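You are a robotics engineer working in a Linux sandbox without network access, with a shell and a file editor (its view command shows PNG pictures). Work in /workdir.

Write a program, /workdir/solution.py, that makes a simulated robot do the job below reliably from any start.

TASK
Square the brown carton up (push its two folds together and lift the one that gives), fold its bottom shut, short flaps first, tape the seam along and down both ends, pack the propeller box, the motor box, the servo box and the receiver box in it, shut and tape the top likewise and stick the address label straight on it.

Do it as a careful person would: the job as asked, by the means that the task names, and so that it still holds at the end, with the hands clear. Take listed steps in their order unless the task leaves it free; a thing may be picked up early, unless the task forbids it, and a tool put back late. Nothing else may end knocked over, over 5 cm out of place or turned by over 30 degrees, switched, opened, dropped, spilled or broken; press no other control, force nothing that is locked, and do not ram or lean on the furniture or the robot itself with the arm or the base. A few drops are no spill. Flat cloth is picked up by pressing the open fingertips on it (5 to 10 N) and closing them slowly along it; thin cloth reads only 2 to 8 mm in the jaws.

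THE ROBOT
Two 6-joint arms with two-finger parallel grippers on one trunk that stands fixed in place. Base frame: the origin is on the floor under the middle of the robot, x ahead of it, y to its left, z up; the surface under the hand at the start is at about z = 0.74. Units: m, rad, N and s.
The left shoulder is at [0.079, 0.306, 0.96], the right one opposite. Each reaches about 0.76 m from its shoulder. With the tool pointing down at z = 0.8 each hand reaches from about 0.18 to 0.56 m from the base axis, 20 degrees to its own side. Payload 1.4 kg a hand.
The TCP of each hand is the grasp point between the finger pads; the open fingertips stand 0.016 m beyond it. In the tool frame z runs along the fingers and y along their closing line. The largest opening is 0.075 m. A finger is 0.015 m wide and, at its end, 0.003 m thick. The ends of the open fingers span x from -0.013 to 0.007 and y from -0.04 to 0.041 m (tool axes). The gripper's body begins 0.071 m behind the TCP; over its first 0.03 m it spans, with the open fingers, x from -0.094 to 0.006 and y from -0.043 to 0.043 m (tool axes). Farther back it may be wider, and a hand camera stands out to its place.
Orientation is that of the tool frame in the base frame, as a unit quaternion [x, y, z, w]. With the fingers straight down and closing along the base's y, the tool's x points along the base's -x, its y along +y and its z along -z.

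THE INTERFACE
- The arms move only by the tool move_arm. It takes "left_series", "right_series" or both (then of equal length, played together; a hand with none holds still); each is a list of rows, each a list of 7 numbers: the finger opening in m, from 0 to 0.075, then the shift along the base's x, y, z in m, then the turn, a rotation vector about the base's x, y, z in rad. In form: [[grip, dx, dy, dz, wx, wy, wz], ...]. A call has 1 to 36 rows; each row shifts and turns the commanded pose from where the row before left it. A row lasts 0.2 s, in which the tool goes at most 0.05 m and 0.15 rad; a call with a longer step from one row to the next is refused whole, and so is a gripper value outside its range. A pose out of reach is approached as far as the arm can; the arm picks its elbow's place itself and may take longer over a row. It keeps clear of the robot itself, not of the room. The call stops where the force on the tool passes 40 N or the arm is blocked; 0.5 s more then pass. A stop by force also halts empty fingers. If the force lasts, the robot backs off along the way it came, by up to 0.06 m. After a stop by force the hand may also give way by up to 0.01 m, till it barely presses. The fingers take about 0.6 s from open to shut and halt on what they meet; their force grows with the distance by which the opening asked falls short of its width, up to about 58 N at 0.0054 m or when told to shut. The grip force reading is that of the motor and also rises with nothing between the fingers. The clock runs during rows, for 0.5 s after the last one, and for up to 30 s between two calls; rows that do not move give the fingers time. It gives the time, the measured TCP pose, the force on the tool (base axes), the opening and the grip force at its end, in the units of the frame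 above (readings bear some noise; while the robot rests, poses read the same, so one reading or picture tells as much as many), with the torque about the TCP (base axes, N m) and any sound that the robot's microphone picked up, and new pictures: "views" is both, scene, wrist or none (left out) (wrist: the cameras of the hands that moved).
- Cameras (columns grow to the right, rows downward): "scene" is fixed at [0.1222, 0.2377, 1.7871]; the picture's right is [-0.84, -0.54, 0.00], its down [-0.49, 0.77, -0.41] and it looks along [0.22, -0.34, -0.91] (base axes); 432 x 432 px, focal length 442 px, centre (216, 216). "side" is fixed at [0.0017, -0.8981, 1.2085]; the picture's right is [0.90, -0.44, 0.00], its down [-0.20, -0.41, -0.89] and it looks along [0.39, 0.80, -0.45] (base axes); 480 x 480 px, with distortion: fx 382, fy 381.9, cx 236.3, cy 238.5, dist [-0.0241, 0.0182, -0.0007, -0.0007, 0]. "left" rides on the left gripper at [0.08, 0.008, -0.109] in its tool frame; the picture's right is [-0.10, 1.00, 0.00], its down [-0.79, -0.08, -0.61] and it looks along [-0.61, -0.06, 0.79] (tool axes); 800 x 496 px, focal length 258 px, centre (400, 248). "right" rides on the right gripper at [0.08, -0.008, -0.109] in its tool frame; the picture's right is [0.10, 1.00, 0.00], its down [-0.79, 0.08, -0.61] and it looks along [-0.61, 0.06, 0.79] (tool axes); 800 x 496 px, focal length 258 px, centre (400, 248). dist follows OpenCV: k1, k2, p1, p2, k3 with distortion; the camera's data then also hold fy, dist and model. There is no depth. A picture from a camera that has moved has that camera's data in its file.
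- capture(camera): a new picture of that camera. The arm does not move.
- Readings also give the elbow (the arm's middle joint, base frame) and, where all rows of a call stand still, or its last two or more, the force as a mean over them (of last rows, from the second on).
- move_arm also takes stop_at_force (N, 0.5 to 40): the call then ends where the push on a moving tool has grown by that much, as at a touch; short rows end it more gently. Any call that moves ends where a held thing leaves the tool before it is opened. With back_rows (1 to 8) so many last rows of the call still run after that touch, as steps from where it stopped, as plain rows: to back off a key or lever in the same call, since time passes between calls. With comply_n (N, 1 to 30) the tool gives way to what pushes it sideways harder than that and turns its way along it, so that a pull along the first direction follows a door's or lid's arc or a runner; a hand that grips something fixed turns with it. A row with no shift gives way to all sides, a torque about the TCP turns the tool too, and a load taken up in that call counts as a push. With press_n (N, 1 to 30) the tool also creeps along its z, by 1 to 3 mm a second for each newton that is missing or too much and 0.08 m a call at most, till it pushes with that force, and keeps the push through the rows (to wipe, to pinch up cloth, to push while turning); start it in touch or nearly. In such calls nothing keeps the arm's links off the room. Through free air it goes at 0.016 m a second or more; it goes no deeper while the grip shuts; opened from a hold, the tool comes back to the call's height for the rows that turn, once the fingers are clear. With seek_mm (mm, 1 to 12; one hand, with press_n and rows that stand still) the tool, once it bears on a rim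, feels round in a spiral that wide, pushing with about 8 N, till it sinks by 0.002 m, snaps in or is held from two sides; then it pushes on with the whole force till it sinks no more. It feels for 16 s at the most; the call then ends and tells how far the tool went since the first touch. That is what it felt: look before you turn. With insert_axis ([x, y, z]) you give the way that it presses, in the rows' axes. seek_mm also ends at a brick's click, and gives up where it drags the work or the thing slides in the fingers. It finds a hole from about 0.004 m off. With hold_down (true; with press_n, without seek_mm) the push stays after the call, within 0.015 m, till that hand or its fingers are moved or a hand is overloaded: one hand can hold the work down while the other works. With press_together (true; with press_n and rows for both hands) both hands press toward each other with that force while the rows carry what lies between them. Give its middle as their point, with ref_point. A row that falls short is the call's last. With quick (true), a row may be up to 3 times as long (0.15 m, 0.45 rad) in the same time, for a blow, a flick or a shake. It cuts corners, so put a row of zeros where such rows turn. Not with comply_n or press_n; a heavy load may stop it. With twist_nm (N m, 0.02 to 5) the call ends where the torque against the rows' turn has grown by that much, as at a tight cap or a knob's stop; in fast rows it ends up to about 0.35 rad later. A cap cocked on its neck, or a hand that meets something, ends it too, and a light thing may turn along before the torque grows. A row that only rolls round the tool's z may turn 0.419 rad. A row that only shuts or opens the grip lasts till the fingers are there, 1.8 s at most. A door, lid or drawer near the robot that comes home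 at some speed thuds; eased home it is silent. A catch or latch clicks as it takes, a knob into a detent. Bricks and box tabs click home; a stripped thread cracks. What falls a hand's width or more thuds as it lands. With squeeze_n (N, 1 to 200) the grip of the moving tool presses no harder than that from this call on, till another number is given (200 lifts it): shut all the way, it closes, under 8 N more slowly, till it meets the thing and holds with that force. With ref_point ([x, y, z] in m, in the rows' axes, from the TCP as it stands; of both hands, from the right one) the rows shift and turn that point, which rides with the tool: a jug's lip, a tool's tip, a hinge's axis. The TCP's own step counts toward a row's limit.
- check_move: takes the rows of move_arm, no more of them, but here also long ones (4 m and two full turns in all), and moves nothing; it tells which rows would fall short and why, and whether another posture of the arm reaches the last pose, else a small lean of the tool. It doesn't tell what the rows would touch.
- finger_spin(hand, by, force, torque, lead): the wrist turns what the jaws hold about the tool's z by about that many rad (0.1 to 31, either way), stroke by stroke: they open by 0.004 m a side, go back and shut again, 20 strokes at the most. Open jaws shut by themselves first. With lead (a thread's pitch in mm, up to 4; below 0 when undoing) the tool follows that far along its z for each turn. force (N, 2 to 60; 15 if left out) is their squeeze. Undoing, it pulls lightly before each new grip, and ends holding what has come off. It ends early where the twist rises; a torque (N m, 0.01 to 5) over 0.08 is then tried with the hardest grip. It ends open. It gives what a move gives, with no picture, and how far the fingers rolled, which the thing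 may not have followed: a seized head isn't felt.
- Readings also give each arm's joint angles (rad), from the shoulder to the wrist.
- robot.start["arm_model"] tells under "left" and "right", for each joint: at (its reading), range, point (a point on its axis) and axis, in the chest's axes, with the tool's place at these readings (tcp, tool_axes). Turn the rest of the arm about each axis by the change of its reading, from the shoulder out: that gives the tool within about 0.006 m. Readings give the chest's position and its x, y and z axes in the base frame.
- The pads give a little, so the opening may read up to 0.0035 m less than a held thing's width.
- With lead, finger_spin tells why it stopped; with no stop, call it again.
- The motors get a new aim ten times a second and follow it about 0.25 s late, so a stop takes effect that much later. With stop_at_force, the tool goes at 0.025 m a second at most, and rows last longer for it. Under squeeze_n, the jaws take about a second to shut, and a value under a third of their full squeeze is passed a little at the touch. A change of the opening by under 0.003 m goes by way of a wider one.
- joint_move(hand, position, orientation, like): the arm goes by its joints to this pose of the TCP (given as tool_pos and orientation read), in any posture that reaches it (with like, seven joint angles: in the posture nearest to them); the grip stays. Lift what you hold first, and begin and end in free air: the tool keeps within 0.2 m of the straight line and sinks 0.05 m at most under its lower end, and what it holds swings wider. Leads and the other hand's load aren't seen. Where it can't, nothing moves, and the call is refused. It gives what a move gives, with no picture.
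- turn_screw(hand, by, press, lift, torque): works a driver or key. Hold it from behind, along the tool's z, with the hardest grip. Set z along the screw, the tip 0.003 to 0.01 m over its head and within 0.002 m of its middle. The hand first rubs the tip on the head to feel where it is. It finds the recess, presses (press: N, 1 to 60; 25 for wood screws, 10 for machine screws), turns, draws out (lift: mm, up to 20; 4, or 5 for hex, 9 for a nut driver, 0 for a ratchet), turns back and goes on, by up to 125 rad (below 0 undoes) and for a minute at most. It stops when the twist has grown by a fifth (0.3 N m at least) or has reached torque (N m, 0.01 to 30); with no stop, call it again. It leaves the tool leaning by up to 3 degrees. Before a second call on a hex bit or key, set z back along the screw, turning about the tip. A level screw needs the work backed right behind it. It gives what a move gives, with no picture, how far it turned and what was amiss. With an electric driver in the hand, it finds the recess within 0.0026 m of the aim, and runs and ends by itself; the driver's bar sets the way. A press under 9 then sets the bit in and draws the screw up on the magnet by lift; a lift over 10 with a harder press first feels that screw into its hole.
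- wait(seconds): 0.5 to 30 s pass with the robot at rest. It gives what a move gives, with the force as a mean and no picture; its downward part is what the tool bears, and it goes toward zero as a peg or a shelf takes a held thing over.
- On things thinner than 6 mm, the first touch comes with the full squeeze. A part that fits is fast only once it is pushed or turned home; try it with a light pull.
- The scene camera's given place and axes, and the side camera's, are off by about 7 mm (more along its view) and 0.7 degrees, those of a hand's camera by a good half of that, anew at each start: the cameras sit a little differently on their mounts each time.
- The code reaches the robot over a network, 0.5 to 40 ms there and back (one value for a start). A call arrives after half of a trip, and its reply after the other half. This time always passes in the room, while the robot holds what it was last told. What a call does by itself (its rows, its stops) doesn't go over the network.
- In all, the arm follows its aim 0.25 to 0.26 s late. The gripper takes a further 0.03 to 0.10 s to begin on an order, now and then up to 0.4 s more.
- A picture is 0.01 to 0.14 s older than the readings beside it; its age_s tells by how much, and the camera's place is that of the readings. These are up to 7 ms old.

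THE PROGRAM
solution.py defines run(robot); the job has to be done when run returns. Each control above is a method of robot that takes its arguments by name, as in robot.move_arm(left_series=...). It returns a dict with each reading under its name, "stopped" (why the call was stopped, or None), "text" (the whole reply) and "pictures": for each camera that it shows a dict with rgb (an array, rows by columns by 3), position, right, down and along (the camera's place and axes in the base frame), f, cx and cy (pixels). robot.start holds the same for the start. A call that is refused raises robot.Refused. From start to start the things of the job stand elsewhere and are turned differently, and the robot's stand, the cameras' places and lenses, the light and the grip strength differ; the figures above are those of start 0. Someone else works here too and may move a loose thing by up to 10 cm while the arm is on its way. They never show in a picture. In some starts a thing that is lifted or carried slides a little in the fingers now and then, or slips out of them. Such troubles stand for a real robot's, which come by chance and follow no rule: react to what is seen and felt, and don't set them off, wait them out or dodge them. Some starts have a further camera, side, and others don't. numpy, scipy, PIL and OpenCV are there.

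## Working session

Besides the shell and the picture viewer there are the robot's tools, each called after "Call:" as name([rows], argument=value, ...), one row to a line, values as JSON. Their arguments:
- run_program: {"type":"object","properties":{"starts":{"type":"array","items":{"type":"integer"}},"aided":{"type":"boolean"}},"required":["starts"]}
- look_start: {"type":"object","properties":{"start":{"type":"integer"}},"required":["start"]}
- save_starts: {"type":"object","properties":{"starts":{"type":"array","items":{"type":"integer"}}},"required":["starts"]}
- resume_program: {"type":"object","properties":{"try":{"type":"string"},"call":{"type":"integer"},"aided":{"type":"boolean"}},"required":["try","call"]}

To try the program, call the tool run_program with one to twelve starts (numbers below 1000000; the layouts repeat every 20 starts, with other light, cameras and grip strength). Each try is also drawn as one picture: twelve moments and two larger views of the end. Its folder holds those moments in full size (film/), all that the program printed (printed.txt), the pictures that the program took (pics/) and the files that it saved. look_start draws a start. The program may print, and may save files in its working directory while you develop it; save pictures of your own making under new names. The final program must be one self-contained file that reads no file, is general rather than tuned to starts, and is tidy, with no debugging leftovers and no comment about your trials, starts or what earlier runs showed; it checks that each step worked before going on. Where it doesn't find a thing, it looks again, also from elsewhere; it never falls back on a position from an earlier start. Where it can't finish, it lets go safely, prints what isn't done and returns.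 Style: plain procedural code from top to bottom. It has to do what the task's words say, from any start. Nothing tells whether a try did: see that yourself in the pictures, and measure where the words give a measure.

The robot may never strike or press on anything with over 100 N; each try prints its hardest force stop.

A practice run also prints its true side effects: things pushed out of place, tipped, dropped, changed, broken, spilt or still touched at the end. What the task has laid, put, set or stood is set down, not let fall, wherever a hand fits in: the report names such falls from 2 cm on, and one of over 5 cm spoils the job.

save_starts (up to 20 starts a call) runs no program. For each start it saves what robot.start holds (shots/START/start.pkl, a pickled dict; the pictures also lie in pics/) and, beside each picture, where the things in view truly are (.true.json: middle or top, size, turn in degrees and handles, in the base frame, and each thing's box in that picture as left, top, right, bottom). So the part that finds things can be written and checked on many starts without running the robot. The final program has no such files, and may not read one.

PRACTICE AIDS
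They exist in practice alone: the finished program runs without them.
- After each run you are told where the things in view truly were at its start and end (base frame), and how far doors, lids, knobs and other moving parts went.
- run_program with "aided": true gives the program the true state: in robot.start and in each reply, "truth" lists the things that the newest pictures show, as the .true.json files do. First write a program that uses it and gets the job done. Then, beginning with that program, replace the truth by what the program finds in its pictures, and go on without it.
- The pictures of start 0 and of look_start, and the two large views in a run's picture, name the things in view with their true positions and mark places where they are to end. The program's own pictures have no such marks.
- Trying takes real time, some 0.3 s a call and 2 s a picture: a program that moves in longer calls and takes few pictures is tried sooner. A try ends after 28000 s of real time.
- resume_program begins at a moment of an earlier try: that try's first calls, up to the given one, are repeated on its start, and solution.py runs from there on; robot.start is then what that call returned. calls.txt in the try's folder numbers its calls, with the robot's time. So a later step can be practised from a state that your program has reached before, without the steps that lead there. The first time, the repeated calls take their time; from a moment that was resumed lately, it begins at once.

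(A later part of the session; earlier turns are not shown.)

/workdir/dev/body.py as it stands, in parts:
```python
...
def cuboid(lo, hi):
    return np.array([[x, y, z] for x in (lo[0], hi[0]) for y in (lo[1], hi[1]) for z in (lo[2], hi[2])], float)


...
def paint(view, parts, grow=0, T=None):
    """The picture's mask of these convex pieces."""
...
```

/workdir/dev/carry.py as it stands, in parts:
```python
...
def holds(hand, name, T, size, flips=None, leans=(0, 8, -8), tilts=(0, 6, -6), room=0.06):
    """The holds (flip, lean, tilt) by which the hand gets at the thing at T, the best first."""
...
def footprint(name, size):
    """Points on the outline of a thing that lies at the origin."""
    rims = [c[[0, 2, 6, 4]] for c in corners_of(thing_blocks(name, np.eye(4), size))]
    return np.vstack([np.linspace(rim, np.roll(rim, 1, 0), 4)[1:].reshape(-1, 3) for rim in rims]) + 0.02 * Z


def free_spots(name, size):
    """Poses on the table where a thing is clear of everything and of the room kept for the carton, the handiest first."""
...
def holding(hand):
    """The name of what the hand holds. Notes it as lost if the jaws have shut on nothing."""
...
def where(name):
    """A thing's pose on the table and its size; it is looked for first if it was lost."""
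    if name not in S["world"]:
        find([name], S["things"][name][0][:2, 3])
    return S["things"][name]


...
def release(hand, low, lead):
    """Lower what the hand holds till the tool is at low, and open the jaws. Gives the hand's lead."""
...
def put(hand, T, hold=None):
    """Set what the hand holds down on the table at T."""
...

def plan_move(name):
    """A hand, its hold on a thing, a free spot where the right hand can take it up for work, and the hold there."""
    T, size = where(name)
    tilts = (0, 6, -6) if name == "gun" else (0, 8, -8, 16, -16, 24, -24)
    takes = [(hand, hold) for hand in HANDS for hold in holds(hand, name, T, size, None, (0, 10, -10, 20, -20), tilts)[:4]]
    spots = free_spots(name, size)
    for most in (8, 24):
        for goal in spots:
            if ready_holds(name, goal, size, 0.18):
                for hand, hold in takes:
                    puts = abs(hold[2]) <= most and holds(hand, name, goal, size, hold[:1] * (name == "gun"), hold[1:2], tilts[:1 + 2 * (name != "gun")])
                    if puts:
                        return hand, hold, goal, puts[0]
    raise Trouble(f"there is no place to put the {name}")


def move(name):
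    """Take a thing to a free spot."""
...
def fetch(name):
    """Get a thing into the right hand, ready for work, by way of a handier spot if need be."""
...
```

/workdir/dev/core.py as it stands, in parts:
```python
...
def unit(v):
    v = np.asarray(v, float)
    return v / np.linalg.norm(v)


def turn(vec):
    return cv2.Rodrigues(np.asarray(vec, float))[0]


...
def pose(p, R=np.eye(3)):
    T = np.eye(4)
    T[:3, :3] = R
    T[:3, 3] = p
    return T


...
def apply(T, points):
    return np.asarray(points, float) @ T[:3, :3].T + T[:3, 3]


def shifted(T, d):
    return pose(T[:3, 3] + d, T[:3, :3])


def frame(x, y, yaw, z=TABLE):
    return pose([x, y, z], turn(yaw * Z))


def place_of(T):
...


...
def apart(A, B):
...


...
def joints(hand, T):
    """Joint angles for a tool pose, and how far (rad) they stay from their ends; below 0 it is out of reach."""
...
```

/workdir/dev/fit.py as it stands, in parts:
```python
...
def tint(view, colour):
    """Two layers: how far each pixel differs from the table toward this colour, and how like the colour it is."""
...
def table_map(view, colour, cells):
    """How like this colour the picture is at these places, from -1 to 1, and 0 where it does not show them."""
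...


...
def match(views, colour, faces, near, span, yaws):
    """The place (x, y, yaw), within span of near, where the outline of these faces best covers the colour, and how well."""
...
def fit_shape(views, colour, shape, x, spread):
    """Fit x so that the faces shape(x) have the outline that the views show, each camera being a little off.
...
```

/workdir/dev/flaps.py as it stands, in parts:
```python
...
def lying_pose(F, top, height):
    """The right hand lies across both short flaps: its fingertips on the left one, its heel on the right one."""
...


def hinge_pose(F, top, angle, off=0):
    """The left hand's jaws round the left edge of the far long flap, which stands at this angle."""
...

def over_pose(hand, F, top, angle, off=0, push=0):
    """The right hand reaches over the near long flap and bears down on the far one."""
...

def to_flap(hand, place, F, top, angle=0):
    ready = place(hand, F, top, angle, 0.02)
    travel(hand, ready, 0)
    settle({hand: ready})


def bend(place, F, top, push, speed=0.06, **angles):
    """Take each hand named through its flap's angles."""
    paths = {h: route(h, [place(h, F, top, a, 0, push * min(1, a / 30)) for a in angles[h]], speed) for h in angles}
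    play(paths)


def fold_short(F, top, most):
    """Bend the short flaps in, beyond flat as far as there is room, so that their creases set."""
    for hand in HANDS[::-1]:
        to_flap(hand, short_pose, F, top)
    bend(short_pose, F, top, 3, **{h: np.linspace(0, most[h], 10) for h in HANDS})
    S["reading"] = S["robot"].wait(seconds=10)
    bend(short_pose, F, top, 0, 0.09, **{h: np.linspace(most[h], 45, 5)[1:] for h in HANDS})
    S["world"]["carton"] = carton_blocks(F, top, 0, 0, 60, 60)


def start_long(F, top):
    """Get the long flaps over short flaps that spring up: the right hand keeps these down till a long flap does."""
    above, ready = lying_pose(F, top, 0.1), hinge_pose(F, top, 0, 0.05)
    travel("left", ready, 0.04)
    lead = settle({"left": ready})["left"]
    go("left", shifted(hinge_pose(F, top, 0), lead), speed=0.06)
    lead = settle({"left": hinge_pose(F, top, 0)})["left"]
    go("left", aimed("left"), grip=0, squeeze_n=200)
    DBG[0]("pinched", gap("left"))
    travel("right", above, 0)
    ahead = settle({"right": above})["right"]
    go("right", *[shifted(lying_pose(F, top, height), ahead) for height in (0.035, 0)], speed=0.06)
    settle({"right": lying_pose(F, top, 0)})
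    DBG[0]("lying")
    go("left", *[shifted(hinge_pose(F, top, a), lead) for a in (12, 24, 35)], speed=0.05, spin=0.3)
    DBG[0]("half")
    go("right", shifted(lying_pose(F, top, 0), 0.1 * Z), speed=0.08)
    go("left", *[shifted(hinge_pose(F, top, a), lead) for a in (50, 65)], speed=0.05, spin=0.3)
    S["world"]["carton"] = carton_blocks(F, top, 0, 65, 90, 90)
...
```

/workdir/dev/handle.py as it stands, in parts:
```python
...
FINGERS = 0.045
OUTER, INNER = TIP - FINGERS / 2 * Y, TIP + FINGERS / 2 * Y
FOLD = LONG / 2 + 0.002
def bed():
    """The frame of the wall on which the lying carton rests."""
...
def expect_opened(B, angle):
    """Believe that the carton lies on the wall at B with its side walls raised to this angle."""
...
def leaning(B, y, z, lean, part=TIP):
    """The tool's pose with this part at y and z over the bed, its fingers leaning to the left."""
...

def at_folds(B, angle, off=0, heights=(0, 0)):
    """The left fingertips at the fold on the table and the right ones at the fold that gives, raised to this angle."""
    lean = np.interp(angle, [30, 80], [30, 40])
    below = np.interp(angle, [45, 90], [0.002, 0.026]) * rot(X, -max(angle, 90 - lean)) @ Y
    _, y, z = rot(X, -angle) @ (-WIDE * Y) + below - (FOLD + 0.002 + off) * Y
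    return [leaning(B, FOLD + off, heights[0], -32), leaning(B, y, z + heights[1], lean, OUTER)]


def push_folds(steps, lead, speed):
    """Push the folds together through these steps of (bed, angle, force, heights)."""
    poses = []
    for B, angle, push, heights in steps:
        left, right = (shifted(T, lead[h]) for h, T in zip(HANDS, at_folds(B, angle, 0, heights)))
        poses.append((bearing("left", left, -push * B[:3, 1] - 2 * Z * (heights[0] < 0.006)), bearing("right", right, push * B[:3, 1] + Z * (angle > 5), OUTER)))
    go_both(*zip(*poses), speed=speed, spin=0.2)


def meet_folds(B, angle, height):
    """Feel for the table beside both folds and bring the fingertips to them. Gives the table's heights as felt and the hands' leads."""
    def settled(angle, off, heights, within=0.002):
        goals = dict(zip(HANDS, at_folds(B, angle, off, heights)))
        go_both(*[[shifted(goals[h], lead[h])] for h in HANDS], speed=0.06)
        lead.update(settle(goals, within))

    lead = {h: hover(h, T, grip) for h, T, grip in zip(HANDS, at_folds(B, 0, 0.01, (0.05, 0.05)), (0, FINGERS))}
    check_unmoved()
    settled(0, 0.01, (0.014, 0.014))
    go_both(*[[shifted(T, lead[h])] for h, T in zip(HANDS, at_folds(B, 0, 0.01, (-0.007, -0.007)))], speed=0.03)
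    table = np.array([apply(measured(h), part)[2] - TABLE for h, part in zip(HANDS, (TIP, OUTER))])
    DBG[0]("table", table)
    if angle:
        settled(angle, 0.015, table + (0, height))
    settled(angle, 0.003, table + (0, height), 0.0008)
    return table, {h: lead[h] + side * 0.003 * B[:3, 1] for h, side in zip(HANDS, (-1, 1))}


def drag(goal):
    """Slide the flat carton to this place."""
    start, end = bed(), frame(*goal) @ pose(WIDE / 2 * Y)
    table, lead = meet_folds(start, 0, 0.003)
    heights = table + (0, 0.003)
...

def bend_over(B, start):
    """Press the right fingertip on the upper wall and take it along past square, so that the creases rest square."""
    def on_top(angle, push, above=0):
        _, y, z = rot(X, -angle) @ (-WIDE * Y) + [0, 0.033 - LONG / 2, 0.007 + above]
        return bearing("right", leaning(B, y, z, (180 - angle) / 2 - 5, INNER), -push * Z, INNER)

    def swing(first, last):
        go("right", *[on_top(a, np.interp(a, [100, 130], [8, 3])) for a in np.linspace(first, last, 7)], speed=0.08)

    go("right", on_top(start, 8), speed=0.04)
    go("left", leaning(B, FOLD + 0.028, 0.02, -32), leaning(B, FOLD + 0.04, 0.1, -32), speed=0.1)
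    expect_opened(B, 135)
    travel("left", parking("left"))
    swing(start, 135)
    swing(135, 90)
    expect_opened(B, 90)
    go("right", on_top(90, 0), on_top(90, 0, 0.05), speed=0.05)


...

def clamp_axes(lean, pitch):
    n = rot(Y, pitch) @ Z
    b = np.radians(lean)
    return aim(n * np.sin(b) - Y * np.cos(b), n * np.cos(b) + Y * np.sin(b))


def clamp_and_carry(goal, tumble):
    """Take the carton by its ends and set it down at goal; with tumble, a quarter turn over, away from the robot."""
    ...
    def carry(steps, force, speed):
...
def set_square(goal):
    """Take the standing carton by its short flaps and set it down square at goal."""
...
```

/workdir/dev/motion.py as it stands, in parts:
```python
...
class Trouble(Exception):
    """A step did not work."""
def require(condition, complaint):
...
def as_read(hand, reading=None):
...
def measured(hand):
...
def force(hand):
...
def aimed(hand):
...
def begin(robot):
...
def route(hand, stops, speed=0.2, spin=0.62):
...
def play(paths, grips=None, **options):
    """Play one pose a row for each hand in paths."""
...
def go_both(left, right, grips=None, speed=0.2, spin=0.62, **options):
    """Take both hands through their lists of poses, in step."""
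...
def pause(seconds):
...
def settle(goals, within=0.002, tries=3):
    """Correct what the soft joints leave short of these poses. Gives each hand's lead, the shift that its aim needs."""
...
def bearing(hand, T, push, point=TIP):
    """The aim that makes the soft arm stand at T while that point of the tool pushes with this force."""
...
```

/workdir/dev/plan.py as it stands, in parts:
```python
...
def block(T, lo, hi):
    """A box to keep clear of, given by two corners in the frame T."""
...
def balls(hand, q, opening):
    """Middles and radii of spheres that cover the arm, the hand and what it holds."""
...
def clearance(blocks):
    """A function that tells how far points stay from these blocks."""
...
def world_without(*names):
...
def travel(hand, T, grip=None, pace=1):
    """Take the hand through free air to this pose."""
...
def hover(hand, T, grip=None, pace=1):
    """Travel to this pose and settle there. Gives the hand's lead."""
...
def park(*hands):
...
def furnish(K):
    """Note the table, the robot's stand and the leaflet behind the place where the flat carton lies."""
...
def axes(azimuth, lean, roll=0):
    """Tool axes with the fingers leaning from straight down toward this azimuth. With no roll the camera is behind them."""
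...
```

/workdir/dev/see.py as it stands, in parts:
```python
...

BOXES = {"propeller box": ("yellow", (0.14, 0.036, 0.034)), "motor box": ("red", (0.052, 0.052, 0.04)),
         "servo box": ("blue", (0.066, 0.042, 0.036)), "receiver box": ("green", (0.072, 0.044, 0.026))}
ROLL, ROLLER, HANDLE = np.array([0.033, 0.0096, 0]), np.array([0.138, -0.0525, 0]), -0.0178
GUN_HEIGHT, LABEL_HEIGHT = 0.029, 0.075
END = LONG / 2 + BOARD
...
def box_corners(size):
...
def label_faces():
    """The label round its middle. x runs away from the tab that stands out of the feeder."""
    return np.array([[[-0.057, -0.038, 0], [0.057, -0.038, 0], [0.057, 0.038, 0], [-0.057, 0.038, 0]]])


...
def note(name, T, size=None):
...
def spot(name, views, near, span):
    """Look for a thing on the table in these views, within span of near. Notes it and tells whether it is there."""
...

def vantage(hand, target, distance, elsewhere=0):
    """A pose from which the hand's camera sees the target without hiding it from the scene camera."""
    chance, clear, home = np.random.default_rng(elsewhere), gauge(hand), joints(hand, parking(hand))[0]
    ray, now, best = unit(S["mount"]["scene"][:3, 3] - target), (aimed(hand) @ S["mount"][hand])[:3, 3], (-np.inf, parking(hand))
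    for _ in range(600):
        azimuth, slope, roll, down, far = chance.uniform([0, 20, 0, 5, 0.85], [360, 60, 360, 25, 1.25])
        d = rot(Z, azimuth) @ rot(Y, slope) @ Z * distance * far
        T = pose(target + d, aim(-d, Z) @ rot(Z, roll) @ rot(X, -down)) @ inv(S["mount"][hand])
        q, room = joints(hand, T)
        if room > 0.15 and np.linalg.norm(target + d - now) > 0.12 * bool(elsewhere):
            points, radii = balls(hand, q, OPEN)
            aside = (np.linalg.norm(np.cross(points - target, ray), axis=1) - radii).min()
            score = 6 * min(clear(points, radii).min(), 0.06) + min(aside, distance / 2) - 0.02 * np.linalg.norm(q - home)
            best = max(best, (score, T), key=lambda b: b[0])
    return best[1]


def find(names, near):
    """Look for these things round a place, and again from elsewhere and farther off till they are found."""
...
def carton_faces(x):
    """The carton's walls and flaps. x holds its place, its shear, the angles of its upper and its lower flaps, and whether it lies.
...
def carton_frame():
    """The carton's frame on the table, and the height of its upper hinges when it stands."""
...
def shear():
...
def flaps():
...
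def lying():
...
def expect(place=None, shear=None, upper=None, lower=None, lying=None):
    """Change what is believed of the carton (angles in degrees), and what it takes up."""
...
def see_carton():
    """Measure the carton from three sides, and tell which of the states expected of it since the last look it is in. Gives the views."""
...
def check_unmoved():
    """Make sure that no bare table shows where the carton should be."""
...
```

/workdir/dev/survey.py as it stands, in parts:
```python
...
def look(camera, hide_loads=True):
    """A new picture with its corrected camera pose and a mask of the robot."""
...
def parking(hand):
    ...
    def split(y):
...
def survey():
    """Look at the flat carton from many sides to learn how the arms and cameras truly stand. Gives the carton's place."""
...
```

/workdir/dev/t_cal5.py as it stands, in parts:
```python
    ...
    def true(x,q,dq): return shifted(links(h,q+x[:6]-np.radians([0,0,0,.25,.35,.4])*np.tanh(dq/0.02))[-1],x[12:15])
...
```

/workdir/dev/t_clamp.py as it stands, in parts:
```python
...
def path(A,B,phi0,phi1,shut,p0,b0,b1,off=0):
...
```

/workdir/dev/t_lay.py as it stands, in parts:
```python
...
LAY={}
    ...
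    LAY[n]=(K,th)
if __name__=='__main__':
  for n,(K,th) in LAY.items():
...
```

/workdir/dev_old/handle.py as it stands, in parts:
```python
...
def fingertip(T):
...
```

```bash
cd /workdir/dev; python3 - <<'E'
s=open('handle.py').read()
i=s.index('def at_folds'); j=s.index('def bend_over')
s=s[:i]+'''def at_folds(B, angle, off=0, heights=(0, 0)):
    """The left fingertips at the fold on the table and the right ones at the fold that gives, raised to this angle."""
    lean = np.interp(angle, [30, 80], [30, 40])
    below = np.interp(angle, [0, 45, 90], [0, 0.002, 0.026]) * rot(X, -max(angle, 90 - lean)) @ Y
    _, y, z = rot(X, -angle) @ (-WIDE * Y) + below - (FOLD + off) * Y
    return [leaning(B, FOLD + off, heights[0], -32), leaning(B, y, z + heights[1], lean, OUTER)]


def push_folds(steps, heights, lead, speed):
    """Push the folds together through these steps of bed, angle, force and the two hands' lifts."""
    poses = []
    for B, angle, push, lifts in steps:
        left, right = (shifted(T, lead[h]) for h, T in zip(HANDS, at_folds(B, angle, 0, np.add(heights, lifts))))
        poses.append((bearing("left", left, -push * B[:3, 1] - 2 * Z * (not np.ravel(lifts)[0])), bearing("right", right, push * B[:3, 1] + Z * (angle > 5), OUTER)))
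    go_both(*zip(*poses), speed=speed, spin=0.2)


def meet_folds(B, angle, height):
    """Feel for the table beside the folds and bring the fingertips to them. Gives the fingertips' heights and the hands' leads."""
    def lower(off, heights, speed):
        goals = dict(zip(HANDS, at_folds(B, angle, off, heights)))
        go_both(*[[shifted(goals[h], lead[h])] for h in HANDS], speed=speed)
        return goals

    lead = {h: hover(h, T, grip) for h, T, grip in zip(HANDS, at_folds(B, angle, 0.012, (0.05, 0.05)), (0, FINGERS))}
    check_unmoved()
    lead = settle(lower(0.012, (0.014, 0.014), 0.06))
    lower(0.012, (-0.007, 0 if angle else -0.007), 0.03)
    heights = np.array([fingertip(measured("left"))[2] - TABLE, 0 if angle else apply(measured("right"), OUTER)[2] - TABLE + height])
    DBG[0]("table", heights - (0, height))
    lead = settle(lower(0.004, heights, 0.04), 0.0008)
    return heights, {h: lead[h] + side * 0.002 * B[:3, 1] for h, side in zip(HANDS, (-1, 1))}


def drag(goal):
    """Slide the flat carton to this place."""
    start, end = bed(), frame(*goal) @ pose(WIDE / 2 * Y)
    heights, lead = meet_folds(start, 0, 0.003)
    push_folds([(start, 0, 4, 0), (start, 0, 10, 0)], heights, lead, 0.04)
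    expect(goal)
    push_folds([(end, 0, 10, 0), (end, 0, 0, 0)], heights, lead, 0.04)
    go_both(*zip(at_folds(end, 0, 0.012, heights + 0.004), at_folds(end, 0, 0.012, (0.05, 0.05))), speed=0.06)
    see_carton()


'''+s[j:]
i=s.index('def bend_over'); j=s.index('def clamp_axes')
s=s[:i]+'''def bend_over(B):
    """Press the right fingertip on the upper wall and take it along past square, so that the creases rest square."""
    def on_top(angle, push, above=0):
        _, y, z = rot(X, -angle) @ (-WIDE * Y) + [0, 0.033 - LONG / 2, 0.007 + above]
        return bearing("right", leaning(B, y, z, (180 - angle) / 2 - 5, INNER), -push * Z, INNER)

    go("right", on_top(90, 8), speed=0.04)
    go("left", leaning(B, FOLD + 0.028, 0.02, -32), leaning(B, FOLD + 0.05, 0.1, -32), speed=0.1)
    expect_opened(B, 90)
    park("left")
    for angles in (np.linspace(90, 135, 7), np.linspace(135, 90, 7)):
        go("right", *[on_top(a, np.interp(a, [100, 130], [8, 3])) for a in angles], speed=0.08)
    go("right", on_top(90, 0), on_top(90, 0, 0.05), speed=0.05)


def open_up(shift, height):
    """Push the folds together and lift the one that gives, shift the carton to the right as it stands open, and set its creases."""
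    B, angle = bed(), 0 if shear() > 80 else 90 - shear()
    moved, reached = lambda part: B @ pose(-part * shift * Y), max(30, angle + 5)
    heights, lead = meet_folds(B, angle, height)
    push_folds([(B, angle, 4, 0)], heights, lead, 0.05)
    if angle < 20:
        push_folds([(B, angle, 24, 0)], heights, lead, 0.05)
        push_folds([(B, angle, 24, (0, 0.012))], heights, lead, 0.03)
    heights[1], lead = 0.003, {h: np.zeros(3) for h in HANDS}
    push_folds([(B, a, push, 0) for a, push in ((8, 20), (12, 16), (20, 12)) if a > angle] + [(B, reached, 9 - reached / 15 + 2, 0)], heights, lead, 0.06)
    sunk = (apply(measured("right"), OUTER) - apply(at_folds(B, reached)[1], OUTER)) @ B[:3, 1]
    DBG[0]("sunk", sunk)
    require(sunk < 0.012, "the fold does not give")
    expect_opened(B, 30)
    push_folds([(B, max(a, reached), push, 0) for a, push in ((45, 6), (60, 4))], heights, lead, 0.06)
    push_folds([(moved(part), max(a, reached), push, 0.012) for part, a, push in ((0, 62, 4), (0.5, 70, 3), (1, 80, 2))], heights, lead, 0.06)
    expect_opened(moved(1), 55)
    push_folds([(moved(1), 90, 2, 0.004)], heights, lead, 0.06)
    bend_over(moved(1))
    see_carton()


'''+s[j:]
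s=s.replace("9 - reached / 15 + 2","11 - reached / 15")
open('handle.py','w').write(s)

s=open('flaps.py').read()
i=s.index('def to_flap')
s=s[:i]+'''def to_flap(hand, place, F, top, angle=0):
    hover(hand, place(hand, F, top, angle, 0.02), 0)


def bend(place, F, top, push, speed=0.06, **angles):
    """Take each hand named through its flap's angles."""
    play({h: route(h, [place(h, F, top, a, 0, push * min(1, a / 30)) for a in angles[h]], speed) for h in angles})


def fold_short(most, rest):
    """Bend the short flaps in, beyond flat as far as there is room, so that their creases set."""
    F, top = carton_frame()
    for hand in HANDS[::-1]:
        to_flap(hand, short_pose, F, top)
    check_unmoved()
    expect(upper=(0, 0, *rest))
    bend(short_pose, F, top, 3, **{h: np.linspace(0, a, 10) for h, a in zip(HANDS, most)})
    pause(10)
    bend(short_pose, F, top, 0, 0.09, **{h: np.linspace(a, 45, 5)[1:] for h, a in zip(HANDS, most)})
    see_carton()


def start_long(F, top):
    """Get the long flaps over short flaps that spring up: the right hand keeps these down till a long flap does."""
    far = flaps()[1]
    lead = hover("left", hinge_pose(F, top, far, 0.05), 0.04)
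    check_unmoved()
    go("left", shifted(hinge_pose(F, top, far), lead), speed=0.06)
    lead = settle({"left": hinge_pose(F, top, far)})["left"]
    go("left", aimed("left"), grip=0, squeeze_n=200)
    DBG[0]("pinched", gap("left"))
    require(gap("left") > 0.0008, "the jaws have missed the far flap")
    go("left", shifted(hinge_pose(F, top, 0), lead), speed=0.05, spin=0.3)
    ahead = hover("right", lying_pose(F, top, 0.1), 0)
    go("right", *[shifted(lying_pose(F, top, height), ahead) for height in (0.035, 0)], speed=0.06)
    settle({"right": lying_pose(F, top, 0)})
    DBG[0]("show", "lying")
    go("left", *[shifted(hinge_pose(F, top, a), lead) for a in (12, 24, 35)], speed=0.05, spin=0.3)
    go("right", shifted(lying_pose(F, top, 0), 0.1 * Z), speed=0.08)
    go("left", *[shifted(hinge_pose(F, top, a), lead) for a in (50, 65)], speed=0.05, spin=0.3)
    expect(upper=(0, 65, 88, 88))
    to_flap("right", over_pose, F, top, 62)
    bend(over_pose, F, top, 1, right=(64,))
    DBG[0]("show", "far")
    go("left", aimed("left"), aimed("left"), grip=0.022)
    go("left", shifted(hinge_pose(F, top, 65, 0.05), lead), speed=0.08)
    bend(over_pose, F, top, 8, right=(75, 90))
    expect(upper=(0, 88, 88, 88))
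    to_flap("left", long_pose, F, top, 90)
    bend(long_pose, F, top, 12, left=(90,))
    DBG[0]("show", "ready")
    go("right", over_pose("right", F, top, 90, 0.03), speed=0.08)
    to_flap("right", long_pose, F, top)
    bend(long_pose, F, top, 5, right=(0, 10, 20, 35, 50, 70, 90))


def fold_long(springy):
    """Bend the long flaps down over the short ones and hold them there till their creases set."""
    F, top = carton_frame()
    if springy:
        start_long(F, top)
    else:
        for hand in HANDS[::-1]:
            to_flap(hand, long_pose, F, top)
        check_unmoved()
        bend(long_pose, F, top, 5, **{h: (0, 10, 20, 35, 50, 70, 90) for h in HANDS})
    DBG[0]("show", "both")
    expect(upper=(52, 52, 88, 88))
    pause(25)
    bend(long_pose, F, top, 0, 0.09, **{h: (75, 60, 45, 30) for h in HANDS})
    see_carton()
'''
open('flaps.py','w').write(s)
E
cat > tape.py <<'E'
from flaps import *

TAIL = 0.052


def gun_grip():
    """The tool's pose relative to the middle of the gun that it holds."""
    return shifted(S["held"]["right"][2], -GUN_HEIGHT * Z)


def gun_at(F, y, z, angle):
    """The gun's pose with its roller here in the seam's plane and its handle raised by this angle from the way it goes."""
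    R = rot(X, angle) @ np.column_stack([-Y, Z, -X])
    return F @ pose([0, y, z] - R @ ROLLER, R)


def flaps_held(F, top, height, push=0):
    return bearing("left", F @ tip([0, 0.075, top + BOARD + 0.004 + height], axes(-90, 42, 0)), -push * Z)


def carton_held(F, top, height, push=0):
    return bearing("left", F @ tip([0.05, 0.035, top + BOARD + 0.004 + height], axes(-120, 45, -35)), push * (0.15 * F[:3, 1] - Z))


def press_down(place, F, top, opening, push):
    """Lower the left hand onto the carton's top till it bears on it with this force."""
    lead = hover("left", place(F, top, 0.06), opening)
    go("left", *[shifted(place(F, top, h, p), lead) for h, p in ((0.035, 0), (0.015, 4), (0, 5), (0, push))], speed=0.05)


def let_up(place, F, top):
    go("left", place(F, top, 0.01), place(F, top, 0.05), speed=0.1)
    park("left")


def roller_aim(F, y, z, facing, angle, push, off=0):
    """The aim that presses the roller on this point of the carton, whose normal is tilted to the left by facing."""
    roller, middle = apply(inv(gun_grip()), [ROLLER, ROLL])
    normal = rot(X, -facing) @ Z
    T = gun_at(F, *([y, z] + (0.012 + off) * normal[1:]), angle) @ gun_grip()
    T = bearing("right", shifted(T, F[:3, :3] @ S["lead"]), 4.5 * Z, middle)
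    return bearing("right", T, -push * F[:3, :3] @ normal, roller)


def roll(F, *steps, speed=0.04):
    """Take the roller through these steps, keeping it over the seam. Gives its place on the carton."""
    go("right", *[roller_aim(F, *step) for step in steps], speed=speed, spin=0.4)
    require(holding("right"), "the gun has slipped out")
    now = apply(inv(F) @ measured("right") @ inv(gun_grip()), ROLLER)
    S["lead"][0] -= 0.6 * now[0]
    DBG[0]("roll", steps[-1], now, S["lead"])
    return now


def tape_on(F, top):
    """Hold the flaps shut, start the tape on the right end and roll it up over the edge onto them."""
    up, start = top + BOARD, top + BOARD - TAIL
    lead = S["lead"] = np.zeros(3)
    travel("right", roller_aim(F, -END, start, -90, 120, 0, 0.04), pace=0.7)
    check_unmoved()
    press_down(flaps_held, F, top, 0.06, 13)
    lead[2] = start - roll(F, (-END, start, -90, 120, 0, 0.018))[2]
    roll(F, (-END, start, -90, 120, 0, 0.008))
    roll(F, (-END, start, -90, 120, 8))
    DBG[0]("show", "tape starts")
    wall = roll(F, (-END, up - 0.02, -90, 120, 8))[1]
    require(any(roll(F, (-END, up + rise, -90, 112, 7))[1] > wall + 0.014 for rise in (-0.006, 0, 0.006, 0.012, 0.018, 0.024)),
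            "the roller does not climb onto the carton")
    lead[2] = 0
    roll(F, (-END + 0.02, up, 0, 100, 0, 0.004))
    roll(F, (-END + 0.02, up, 0, 95, 0, -0.003), (-END + 0.024, up, 0, 90, 9))
    roll(F, (-0.07, up, 0, 82, 9))
    require(roll(F, (-0.04, up, 0, 80, 9))[1] > -0.07, "the roller does not run along the seam")
    expect(upper=90)
    let_up(flaps_held, F, top)


def tape_off(F, top):
    """Roll the tape on to the left end and down it, and cut it there."""
    up, low = top + BOARD, 26 if top > 0.15 else 34
    roll(F, (0.02, up, 0, 60, 9))
    S["lead"][1] = 0.08 - roll(F, (0.08, up, 0, low, 8))[1]
    press_down(carton_held, F, top, 0, 18)
    level = roll(F, (0.095, up, 0, low, 8))[2]
    require(any(roll(F, (END + beyond, up, 0, low, 7))[2] < level - 0.012 for beyond in (-0.008, 0, 0.008, 0.016, 0.024)), "the roller does not leave the top")
    edge, S["lead"][1] = level - 0.012, 0
    S["lead"][2] = edge - 0.024 - roll(F, (END, edge - 0.024, 90, low, 0, 0.004))[2]
    roll(F, (END, edge - 0.024, 90, low, 0, -0.004), (END, edge - 0.028, 90, low, 8), speed=0.03)
    roll(F, (END, edge - 0.04, 90, low, 8), speed=0.03)
    roll(F, (END, edge - TAIL, 90, low, 8), speed=0.03)
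    DBG[0]("show", "tape down")
    roll(F, (END, edge - TAIL, 90, low, 0, 0.004))
    let_up(carton_held, F, top)
    roll(F, (END, edge - TAIL, 90, 66, 1))
    roll(F, (END, up - 0.04, 90, 66, 0, 0.06), (END, up + 0.06, 90, 70, 0, 0.06), speed=0.1)


def share_of(colour, views, points, normal):
    """How much of these points, on a face with this normal, shows the colour, or None if the views show too few."""
    votes = np.array([table_map(view, colour, points) for view in views if unit(view["T"][:3, 3] - points.mean(0)) @ normal > 0.25] + [0 * points[:, 0]])
    shown = (votes != 0).any(0)
    return (votes.sum(0)[shown] > 0).mean() if shown.mean() > 0.6 else None


def taped():
    """Look whether tape runs along the seam and down both ends."""
    views, (F, top) = see_carton(), carton_frame()
    stretches = [("right", np.linspace([0, -0.115, 0], [0, 0.115, 0], 24), Z)]
    stretches += [(hand, np.linspace([0, s * END, -0.008], [0, s * END, -0.03], 8), s * F[:3, 1]) for hand, s in zip(HANDS, (1, -1))]
    for hand, points, normal in stretches:
        points = apply(F, np.vstack([points + (x, 0, top + BOARD) for x in (-0.006, 0.006)]))
        for k in range(3):
            share = share_of("orange", views, points, normal)
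            if share is None:
                travel(hand, vantage(hand, points.mean(0), 0.24, k, normal))
                views.append(look(hand))
        DBG[0]("taped", normal, share)
        if (share or 0) < 0.75:
            return False
    return True


def tape_seam():
    fetch("gun")
    F, top = carton_frame()
    tape_on(F, top)
    tape_off(F, top)
    put_away("right")
    require(taped(), "the tape does not cover the seam and both ends")
E
cat > pack.py <<'E'
from tape import *

LANES = {"propeller box": 0.036, "motor box": -0.024, "servo box": -0.024, "receiver box": 0.036}


def in_carton(name):
    """Look into the carton for this box."""
    F, top = carton_frame()
    travel("right", F @ pose([0, -0.008, 0.25], rot(Y, -12) @ aim(-Z, -Y)))
    for view in (look("right"), look("scene")):
        mouth = paint(view, [apply(F, cuboid((-WIDE / 2, -LONG / 2, top), (WIDE / 2, LONG / 2, top)))])
        far = np.linalg.norm(view["T"][:3, 3] - F[:3, 3])
        area = (tint(view, BOXES[name][0])[..., 1] > 0.5)[mouth > view["hidden"]].sum() * (far / view["f"]) ** 2
        DBG[0]("inside", name, area)
        if area > 0.0005:
            return True
    return False


def stow(name):
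    """Put a box into the carton, on what is in its lane. The hand only just fits the carton's length."""
    fetch(name)
    F, lane, size = carton_frame()[0], LANES[name], S["things"][name][1]
    floor = 2 * BOARD + sum(S["things"][other][1][2] for other in S["packed"] if LANES[other] == lane)
    depth = apply(inv(S["held"]["right"][2]), cuboid(*box_corners(size)))[:, 2].max()
    tilt = 0 if lane < 0 else 10 if floor < 0.02 else 5
    at = lambda y, z, tilt=tilt: F @ pose([lane, -y, z], rot(Y, -tilt) @ aim(-Z, -Y))
    above, entry, low = at(0.008, 0.25, 12), at(0.008, 0.125), at(-0.014, floor + depth + 0.0003 * tilt + 0.001)
    lead = hover("right", above, pace=0.7)
    require(holding("right"), f"the {name} has slipped out")
    check_unmoved()
    go("right", shifted(at(0.008, 0.18), lead), shifted(entry, lead), speed=0.1)
    lead = settle({"right": entry})["right"]
    go("right", shifted(at(-0.014, 0.1), lead), speed=0.06)
    lead = release("right", low, lead)
    go("right", *[shifted(T, lead) for T in (at(-0.014, 0.1), entry, at(0.008, 0.18), above)], speed=0.1)


def pack(name):
    if holding("right") or name in S["world"] or not in_carton(name):
        stow(name)
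        require(in_carton(name), f"the {name} is not in the carton")
    S["packed"].append(name)
    see_carton()
E
cat > label.py <<'E'
from pack import *

PEEL = ((0.002, 0.012), (0.006, 0.025), (0.014, 0.045), (0.022, 0.065), (0.025, 0.085), (0, 0.11))


def tab_pose(L, roll, x, z):
    """The left fingertips on the tab of a label at L, whose x runs away from the tab, or shifted by x and z from there."""
    return L @ tip([x - 0.04, 0, z], axes(0, 65, roll))


def dab_pose(L, x, height, push=0):
    return bearing("right", L @ tip([x, 0, 0.003 + height], axes(150, 20)), -push * Z)


def dab(L, x):
    go("right", dab_pose(L, x, 0.015), dab_pose(L, x, 0, 2), *[dab_pose(L, x, 0, 12)] * 3, speed=0.06)


def label_place():
    """Where the label belongs: in the middle of the far top flap, along the seam."""
    F, top = carton_frame()
    return F @ pose([WIDE / 4 + 0.001, 0, top + BOARD], rot(Z, -90))


def peel():
    """Pinch the label's tab with the left hand and peel it off the feeder. Gives the hand's roll."""
    feeder = lambda: shifted(S["things"]["label"][0], (LABEL_HEIGHT - 0.003) * Z)
    find(["label"], S["things"]["label"][0][:2, 3])
    roll = max((90, -90), key=lambda roll: roll / 900 + min(joints("left", tab_pose(L, roll, x, z))[1] for L in (feeder(), label_place()) for x, z in PEEL))
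    L = feeder()
    lead = hover("left", tab_pose(L, roll, -0.045, 0), 0.05)
    DBG[0]("show", "at tab")
    require(spot("label", [look("scene"), look("left")], place_of(L), 0.04) and apart(L, feeder())[0] < 0.01, "the label has moved")
    go("left", shifted(tab_pose(L, roll, -0.002, 0), lead), speed=0.05)
    lead = settle({"left": tab_pose(L, roll, 0, 0)})["left"]
    go("left", aimed("left"), grip=0, squeeze_n=200)
    go("left", *[shifted(tab_pose(L, roll, x, z), lead) for x, z in PEEL], speed=0.03)
    S["load"]["left"] = np.array([[0, 0, z, 0.04] for z in (0.04, 0.08)])
    DBG[0]("show", "peeled")
    return roll


def lay_label(roll):
    """Lower the label onto the carton, and press it down with the right hand while the left one lets go."""
    L = label_place()
    lead = hover("left", tab_pose(L, roll, 0.02, 0.075), pace=0.7)
    check_unmoved()
    DBG[0]("show", "label above")
    for x, z in ((0.02, 0.055), (0.01, 0.04), (0.003, 0.022), (0, 0.01)):
        go("left", shifted(tab_pose(L, roll, x, z), lead), speed=0.03)
        lead = settle({"left": tab_pose(L, roll, x, z)})["left"]
    S["load"]["left"] = NO_LOAD
    travel("right", dab_pose(L, 0.043, 0.03), 0)
    dab(L, 0.043)
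    go("right", dab_pose(L, 0.043, 0.015), speed=0.06)
    dab(L, 0.014)
    go("left", shifted(tab_pose(L, roll, 0, 0.016), lead), aimed("left"), grip=0.014)
    go("left", shifted(tab_pose(L, roll, -0.02, 0.018), lead), speed=0.03)
    go("left", shifted(tab_pose(L, roll, -0.06, 0.04), lead), speed=0.05)
    park("left")
    for last, x in ((0.014, -0.014), (-0.014, -0.043)):
        go("right", dab_pose(L, last, 0.015), speed=0.06)
        dab(L, x)
    go("right", dab_pose(L, -0.043, 0.04), speed=0.06)


def label_on_carton():
    """How far the label is turned from straight on the carton's top, in degrees, or None if it is not there."""
    views, L = see_carton(), label_place()
    faces = label_faces() + (L[2, 3] - TABLE) * Z
    place = match(views, "white", faces, place_of(L), 0.08, place_of(L)[2] + np.radians(np.arange(-45, 46, 5)))[0]
    place, share, _ = fit_shape(views, "white", lambda x: apply(frame(*x), faces), place, [0.02, 0.02, 0.3])
    DBG[0]("label", place - place_of(L), share)
    return np.degrees(place[2] - place_of(L)[2]) if share > 0.5 else None


def stick_label():
    lay_label(peel())
    turned = label_on_carton()
    require(turned is not None and abs(turned) < 10, "the label is not straight on the carton")
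E
cat > main.py <<'E'
from label import *


def patch(place, half_x, half_y):
    return block(frame(*place), (-half_x, -half_y, 0), (half_x, half_y, 0.1))


def along(place, y):
    return place_of(frame(*place) @ pose(y * Y))


def plan_work():
    """Choose where the flat carton is opened, where it then lies, where it is stood up and where it is worked on."""
    (x, y, yaw), first = S["carton"][:3], S["first"]
    opened = np.array([x, y, yaw])
    if carton_faces(S["carton"])[..., 0].min() < 0.175:
        opened[[0, 2]] = max(x, 0.355), np.clip(yaw, -8 * DEGREE, 3 * DEGREE)
    work = np.array([np.clip(0.375, first[0] - 0.04, first[0] + 0.085), -0.15, 30 * DEGREE])
    S["places"] = dict(opened=opened, lying=along(opened, WIDE / 2 - np.clip(y + 0.22, 0.05, 0.17)), work=work,
                       stood=np.array([work[0] + 0.008, -0.15, 3 * DEGREE]), tipped=np.array([work[0] + 0.01, -0.18, 8 * DEGREE]))


def keep_free(opening):
    """Note the room that the carton and the hands need, with or without what opening it takes."""
    at = S["places"]
    S["zones"] = [patch(at["work"], 0.09, END), patch(along(at["work"], -0.15), 0.04, 0.05)]
    if "bottom" not in S["taped"] or not upright():
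        S["zones"] += [patch(at["tipped"], 0.136, END), patch((at["tipped"] + at["work"]) / 2, 0.11, END)]
    if opening:
        S["zones"] += [patch(place, 0.136, END) for place in (at["lying"], (at["lying"] + at["stood"]) / 2)] + [patch(at["stood"], 0.1, END)]
        for place in (S["carton"][:3], at["opened"]):
            flat = frame(*place)
            S["zones"] += [block(flat, (-0.136, -0.195, 0), (0.136, 0.195, 0.1)) for _ in range(int(place is at["opened"] and needs_drag()))]
            S["zones"] += [block(flat, (-0.02, 0.2, 0), (0.05, 0.245, 0.1)), block(flat, (0, -0.26, 0), (0.09, -0.2, 0.1))]


def needs_drag():
    return shear() > 80 and carton_faces(S["carton"])[..., 0].min() < 0.175


def upright():
    return not lying() and S["carton"][8] > 0.8


def make_room(opening):
    """Move the loose things out of the room kept for the carton."""
    keep_free(opening)
    distance = clearance(S["zones"])
    for name in ("gun", *BOXES):
        if name not in S["packed"] and name != holding("right"):
            T, size = where(name)
            DBG[0]("room", name, distance(apply(T, footprint(name, size))).min())
            if distance(apply(T, footprint(name, size))).min() < 0.008:
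                move(name)


def look_round():
    S["first"] = place = survey()
    K = frame(*place)
    furnish(K)
    S["carton"] = np.r_[place, 88 * DEGREE, np.zeros(8), 1]
    expect()
    for names, near in ((["gun"], (0.05, -0.32, 0)), (["propeller box"], (0.19, 0, 0)), (["motor box", "servo box", "receiver box", "label"], (0.02, 0.34, 0))):
        find(names, apply(K, near))
    plan_work()


def square_up():
    if shear() > 80:
        plan_work()
    make_room(True)
    if needs_drag():
        drag(S["places"]["opened"])
        make_room(True)
    if abs(shear()) > 6:
        S["tries"] += 1
        open_up(np.clip(-apply(inv(bed()), frame(*S["places"]["lying"])[:3, 3])[1], 0, 0.17), (0.005, 0.0075, 0.0095)[S["tries"] % 3])
    require(abs(shear()) < 8, "the carton does not stay square")


def off_spot():
    off = S["carton"][:3] - S["places"]["work"]
    return np.hypot(*off[:2]) > 0.035 or abs(off[2]) > 9 * DEGREE


def to_work_spot():
    """Bring the standing carton to where both hands get at it."""
    if off_spot():
        make_room(False)
        if np.abs(flaps()[2:]).max() < 25:
            set_square(S["places"]["work"])
        else:
            clamp_and_carry(S["places"]["work"], False)
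        require(not off_spot(), "the carton is not where it is worked on")


def stand_up():
    if lying():
        clamp_and_carry(S["places"]["stood"], True)
    require(not lying(), "the carton does not stand")
    to_work_spot()


def short_flaps():
    if flaps()[2:].min() < 35:
        to_work_spot()
        fold_short(*(((100, 135), (60, 80)) if upright() else ((150, 150), (88, 88))))
    require(flaps()[2:].min() > 35, "a short flap still stands up")


def long_flaps():
    if flaps()[:2].min() < 35:
        to_work_spot()
        fold_long(upright())
    require(flaps()[:2].min() > 35 and flaps()[2:].min() > 60, "the long flaps do not lie over the short ones")


def tape():
    side = "top" if upright() else "bottom"
    if flaps().min() < 85 or holding("right") or not taped():
        to_work_spot()
        make_room(False)
        tape_seam()
    S["taped"].append(side)


def turn_over():
    make_room(False)
    if not lying() and not upright():
        clamp_and_carry(S["places"]["tipped"], True)
    if lying():
        clamp_and_carry(S["places"]["work"] + (0.012, 0, 0), True)
    require(upright(), "the carton does not stand on its bottom")


def pack_boxes():
    for name in BOXES:
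        if name not in S["packed"]:
            to_work_spot()
            keep_free(False)
            pack(name)


def back_off():
    """Get both hands clear of whatever they touch."""
    for hand in HANDS:
        S["sent"][hand] = as_read(hand)
        T = measured(hand)
        try:
            if not holding(hand):
                go(hand, T, T, T, grip=min(OPEN, gap(hand) + 0.015))
            go(hand, shifted(T, 0.06 * unit(1.5 * Z - T[:3, 2])), speed=0.06)
            park(hand)
        except Trouble as trouble:
            print(f"While backing off: {trouble}")


def attempt(step, tries):
    """Try a step till it has worked, looking at the carton anew after each failure."""
    for k in range(tries):
        try:
            if k and "places" in S:
                see_carton()
            step()
            return True
        except (Trouble, S["robot"].Refused) as trouble:
            print(f"Trouble: {trouble}")
            DBG[0]("trouble")
            back_off()
    return False


def let_go():
    for hand in HANDS:
        if holding(hand):
            put_away(hand)
    park(*HANDS)


STEPS = (("find the things", look_round, 3), ("square the carton up", square_up, 5), ("stand it up", stand_up, 3),
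         ("fold the bottom's short flaps", short_flaps, 3), ("fold the bottom's long flaps", long_flaps, 3), ("tape the bottom", tape, 3),
         ("turn the carton over", turn_over, 3), ("pack the boxes", pack_boxes, 8), ("fold the top's short flaps", short_flaps, 3),
         ("fold the top's long flaps", long_flaps, 3), ("tape the top", tape, 3), ("stick the label on", stick_label, 3))


def run(robot):
    begin(robot)
    S.update(packed=[], taped=[], tries=0)
    for k, (_, step, tries) in enumerate(STEPS):
        if not attempt(step, tries):
            print("Not done:", ", ".join(what for what, _, _ in STEPS[k:]))
            break
    attempt(let_go, 2)
E
python3 - <<'E'
s=open('/workdir/dev/carry.py').read()
s=s.replace('''def plan_move(name):''','''def put_away(hand):
    """Set what the hand holds down where it lay, or on a free spot if it cannot go there."""
    name, hold, grip = S["held"][hand]
    (T, size), distance = S["things"][name], clearance(world_without("table"))
    for goal in [T] * bool(distance(apply(T, footprint(name, size))).min() > 0.015) + free_spots(name, size):
        if holds(hand, name, goal, size, *[[v] for v in hold], room=0.03):
            return put(hand, goal)
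    raise Trouble(f"there is no place to put the {name}")


def plan_move(name):''')
open('/workdir/dev/carry.py','w').write(s)
s=open('/workdir/dev/see.py').read()
s=s.replace('''def vantage(hand, target, distance, elsewhere=0):
    """A pose from which the hand's camera sees the target without hiding it from the scene camera."""''','''def vantage(hand, target, distance, elsewhere=0, facing=Z):
    """A pose from which the hand's camera sees the target, which faces that way, without hiding it from the scene camera."""''')
s=s.replace("if room > 0.15 and np","if room > 0.15 and unit(d) @ facing > 0.45 and np")
open('/workdir/dev/see.py','w').write(s)
E
```

```text
(no output)
```

```bash
cd /workdir/dev; cat > build.py <<'E'
"""build.py [final | dev [RUN CALL [extra.py]]]: join the library into /workdir/solution.py."""
import sys,re
D='/workdir/dev/'
PARTS=[('core','Geometry and the arms'),('cam','Cameras'),('body',None),('motion','Moving'),('fit','Fitting outlines to pictures'),('survey','Calibrating on the flat carton'),
       ('plan','Finding a free way'),('see','Finding the things'),('carry','Picking up and putting down'),('handle','Opening and turning the carton'),
       ('flaps','Folding the flaps'),('tape','Taping'),('pack','Packing'),('label','The label'),('main','The job')]
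def joined(debug):
    out=''
    for name,title in PARTS:
        s=open(D+name+'.py').read()
        s=re.sub(r'^from (%s) import \*\n'%'|'.join(p[0] for p in PARTS),'',s,flags=re.M).strip('\n')
        if not debug: s=re.sub(r'^ *DBG.*\n?','',s+'\n',flags=re.M).rstrip('\n')
        out+=('\n\n\n' if out else '')+(f'# {title}\n\n' if title and out else '')+s
    return out+'\n'
if __name__=='__main__':
    if sys.argv[1]=='final': s=joined(False)
    else:
        s=joined(True)+'\n\n'+open(D+'wrap.py').read()
        if len(sys.argv)>2: s+=f'\nRESUME=({sys.argv[2]!r},{int(sys.argv[3])})\n' if sys.argv[2]!='-' else ''
        if len(sys.argv)>4: s+='\n'+open(sys.argv[4]).read()
    compile(s,'solution','exec'); open('/workdir/solution.py','w').write(s); print(len(s.splitlines()),'lines')
E
cat > dry.py <<'E'
"""dry.py LAYOUT...: the whole job against a robot that tracks perfectly, with faked vision."""
import sys,os,time,pickle,traceback
sys.path.insert(0,'/workdir/dev')
import numpy as np, build
from t_lay import LAY
np.set_printoptions(precision=3,suppress=True,linewidth=200)
VERB=os.environ.get('V')
def dry(n,seed=0):
    G={}; exec(compile(build.joined(True),'lib','exec'),G); globals().update({k:v for k,v in G.items() if not k.startswith('__')})
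    K,th=LAY[n]; rng=np.random.default_rng(n+100*seed); true={}
    for name in BOXES: t=th[name]; true[name]=frame(*t['centre'][:2],np.radians(t['yaw']))
    t=th['address label']; true['label']=frame(*t['centre'][:2],np.radians(t['yaw']+90))
    t=th.get('red tape gun'); true['gun']=frame(*t['centre'][:2],np.radians(t['yaw'])) if t and not seed else K@frame(rng.uniform(-0.03,0.05),rng.uniform(-0.34,-0.275),np.radians(rng.uniform(-16,10)),0)
    start=pickle.load(open(f'/workdir/shots/{n}/start.pkl','rb')); notes={}; out=[]
    def where_():
        return '<'.join([f.name for f in traceback.extract_stack() if f.filename=='lib' and f.name not in('run','attempt','play','go','go_both','<lambda>','<genexpr>','<dictcomp>','<listcomp>')][::-1][:3])
    class Fake:
        Refused=KeyboardInterrupt
        def __init__(s): s.start=start; s.r={k:v for k,v in start.items() if k!='pictures'}; s.r.update(stopped=None,text=''); s.T={h:as_read(h,start) for h in HANDS}; s.calls=0
        def move_arm(s,**kw):
            w=where_(); s.calls+=1
            for i in range(max(len(kw.get(h+'_series',[])) for h in HANDS)):
                B={}
                for h in HANDS:
                    if h+'_series' in kw:
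                        row=kw[h+'_series'][i]; s.T[h]=pose(s.T[h][:3,3]+row[1:4],turn(row[4:])@s.T[h][:3,:3]); g=row[0]
                        if g<0.005 and h in S['held']: g=s.r[h+'_finger_gap']
                        elif g<0.005 and w.startswith('take'):
                            name=sys._getframe(3).f_locals['name']; g=BOXES[name][1][1] if name in BOXES else 0.022
                        elif g<0.005: g=0.002
                        s.r[h+'_finger_gap']=g
                    q,room=joints(h,s.T[h]); B[h]=P,r=balls(h,q,s.r[h+'_finger_gap'])
                    if h+'_series' not in kw: continue
                    def low(k,v): notes[(w,h[0],k)]=min(notes.get((w,h[0],k),1),v)
                    if room<0.02: low('room%d'%np.minimum(q-LIMITS[:,0],LIMITS[:,1]-q).argmin(),room)
                    for name,bl in S['world'].items():
                        if name=='carton' and not any(k in w.split('<')[0] for k in('travel','take','release','put','peel')) or name in BOXES and w.startswith(('take','settle<take','put')) or name=='gun' and w.startswith(('take','settle<take','put')) or name=='label' and 'peel' in w: continue
                        d=clearance(bl)(P)-r
                        if name=='table':
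                            d[len(d)-11-len(S['load'][h]):-11]=1
                            if 'fold' in w or 'drag' in w or 'bend_over' in w: d[[0,1,12,13]]=1
                        if d.min()<(0.004 if name!='carton' else -0.003): low(name,d.min())
                d=(np.linalg.norm(B['left'][0][:,None]-B['right'][0],axis=2)-B['left'][1][:,None]-B['right'][1]).min()
                if d<0.004: notes[(w,'b','arms')]=min(notes.get((w,'b','arms'),1),d)
            for h in HANDS:
                s.r[h+'_tool_pos']=list(s.T[h][:3,3]); s.r[h+'_orientation']=list(Rotation.from_matrix(s.T[h][:3,:3]).as_quat())
            s.r['t']+=0.5+0.2*(i+1); return dict(s.r)
        def wait(s,seconds): s.r['t']+=seconds; return dict(s.r)
    def survey():
        go_both([parking("left")],[parking("right")],{h:OPEN for h in HANDS})
        S['edges']=ConvexHull(apply(K,[[x,y,0] for x in(-0.187,0.26) for y in(-0.45,0.49)])[:,:2]).equations; return place_of(K)
    def spot(name,views,near,span):
        if name in S['things']: true[name]=S['things'][name][0]
        note(name,true[name],BOXES[name][1] if name in BOXES else None); return True
    def fit_carton(views,x,search): return x,1,0
    real=G['require']
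    def require(c,m):
        if 'roller' not in m and 'fold does' not in m: real(c,m)
    def dbg(*a):
        if a[0]=='move': out.append(f'{a[1][:3]}:{a[2][0]}{a[3]}->{np.round(a[4][:2]*1e3).astype(int)}{np.degrees(a[4][2]):.0f}')
        if a[0]=='trouble': out.append('TROUBLE '+traceback.format_exc().strip().splitlines()[-1]+' @'+'<'.join([f.name for f in traceback.extract_tb(sys.exc_info()[2])][::-1][:5]))
        if a[0]=='carton':
            for name,(T,size) in S['things'].items():
                if name in S['world']:
                    d=clearance(S['world']['carton'])(apply(T,footprint(name,size))).min()
                    if d<0.008: notes[(where_(),'c',name)]=d
            d=clearance(S['world']['room'])(carton_faces(S['carton']).reshape(-1,3)).min()
            if d<0.015 and shear()<80: notes[(where_(),'c','room')]=d
    put0=G['release']
    def stowed(name): return name not in S['world'] and name not in [v[0] for v in S['held'].values()]
    G.update(survey=survey,spot=spot,look=lambda *a:None,fit_carton=fit_carton,check_unmoved=lambda:0,require=require,taped=lambda:flaps().min()>85,in_carton=stowed,label_on_carton=lambda:0,print=lambda *a:0)
    DBG[0]=dbg; t0=time.time(); F=Fake(); G['run'](F)
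    print(f'== {n} t={F.r["t"]:.0f} calls={F.calls} cpu={time.time()-t0:.0f}',*out)
    return notes
if __name__=='__main__':
    allnotes={}
    for a in sys.argv[1:]:
        try:
            for k,v in dry(int(a)%20,int(a)//20).items(): allnotes.setdefault(k,[]).append((a,v))
        except Exception: print(a,traceback.format_exc()[-700:])
    for k,v in allnotes.items(): print(*k,' '.join(f'{a}:{x*(100 if k[2][:4]=="room" and k[2]!="room" else 1000):.0f}' for a,x in v))
E
time python3 dry.py 2
```

```text
== 2 t=528 calls=226 cpu=357 gun:r(180, -20, 0)->[ 240 -500]-0 rec:r(0, -10, -16)->[ 480 -440]30 TROUBLE Trouble: the right hand finds no free way @require<require<travel<hover<take TROUBLE Trouble: the right hand finds no free way @require<require<travel<hover<take TROUBLE Trouble: the right hand finds no free way @require<require<travel<hover<take TROUBLE Trouble: the right hand finds no free way @require<require<travel<hover<take TROUBLE Trouble: the right hand finds no free way @require<require<travel<hover<take TROUBLE Trouble: the right hand finds no free way @require<require<travel<hover<take TROUBLE Trouble: the right hand finds no free way @require<require<travel<hover<take TROUBLE Trouble: the right hand finds no free way @require<require<travel<hover<take
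take<move<make_room r room 2:-14
travel<hover<put r room 2:-9
take<move<make_room r table 2:3
lower<meet_folds<open_up l label 2:2
travel<hover<press_down b arms 2:-8
press_down<tape_off<tape_seam b arms 2:-11
roll<tape_off<tape_seam b arms 2:-12
let_up<tape_off<tape_seam b arms 2:-7
real	5m58.725s
user	5m45.140s
sys	0m0.748s
```

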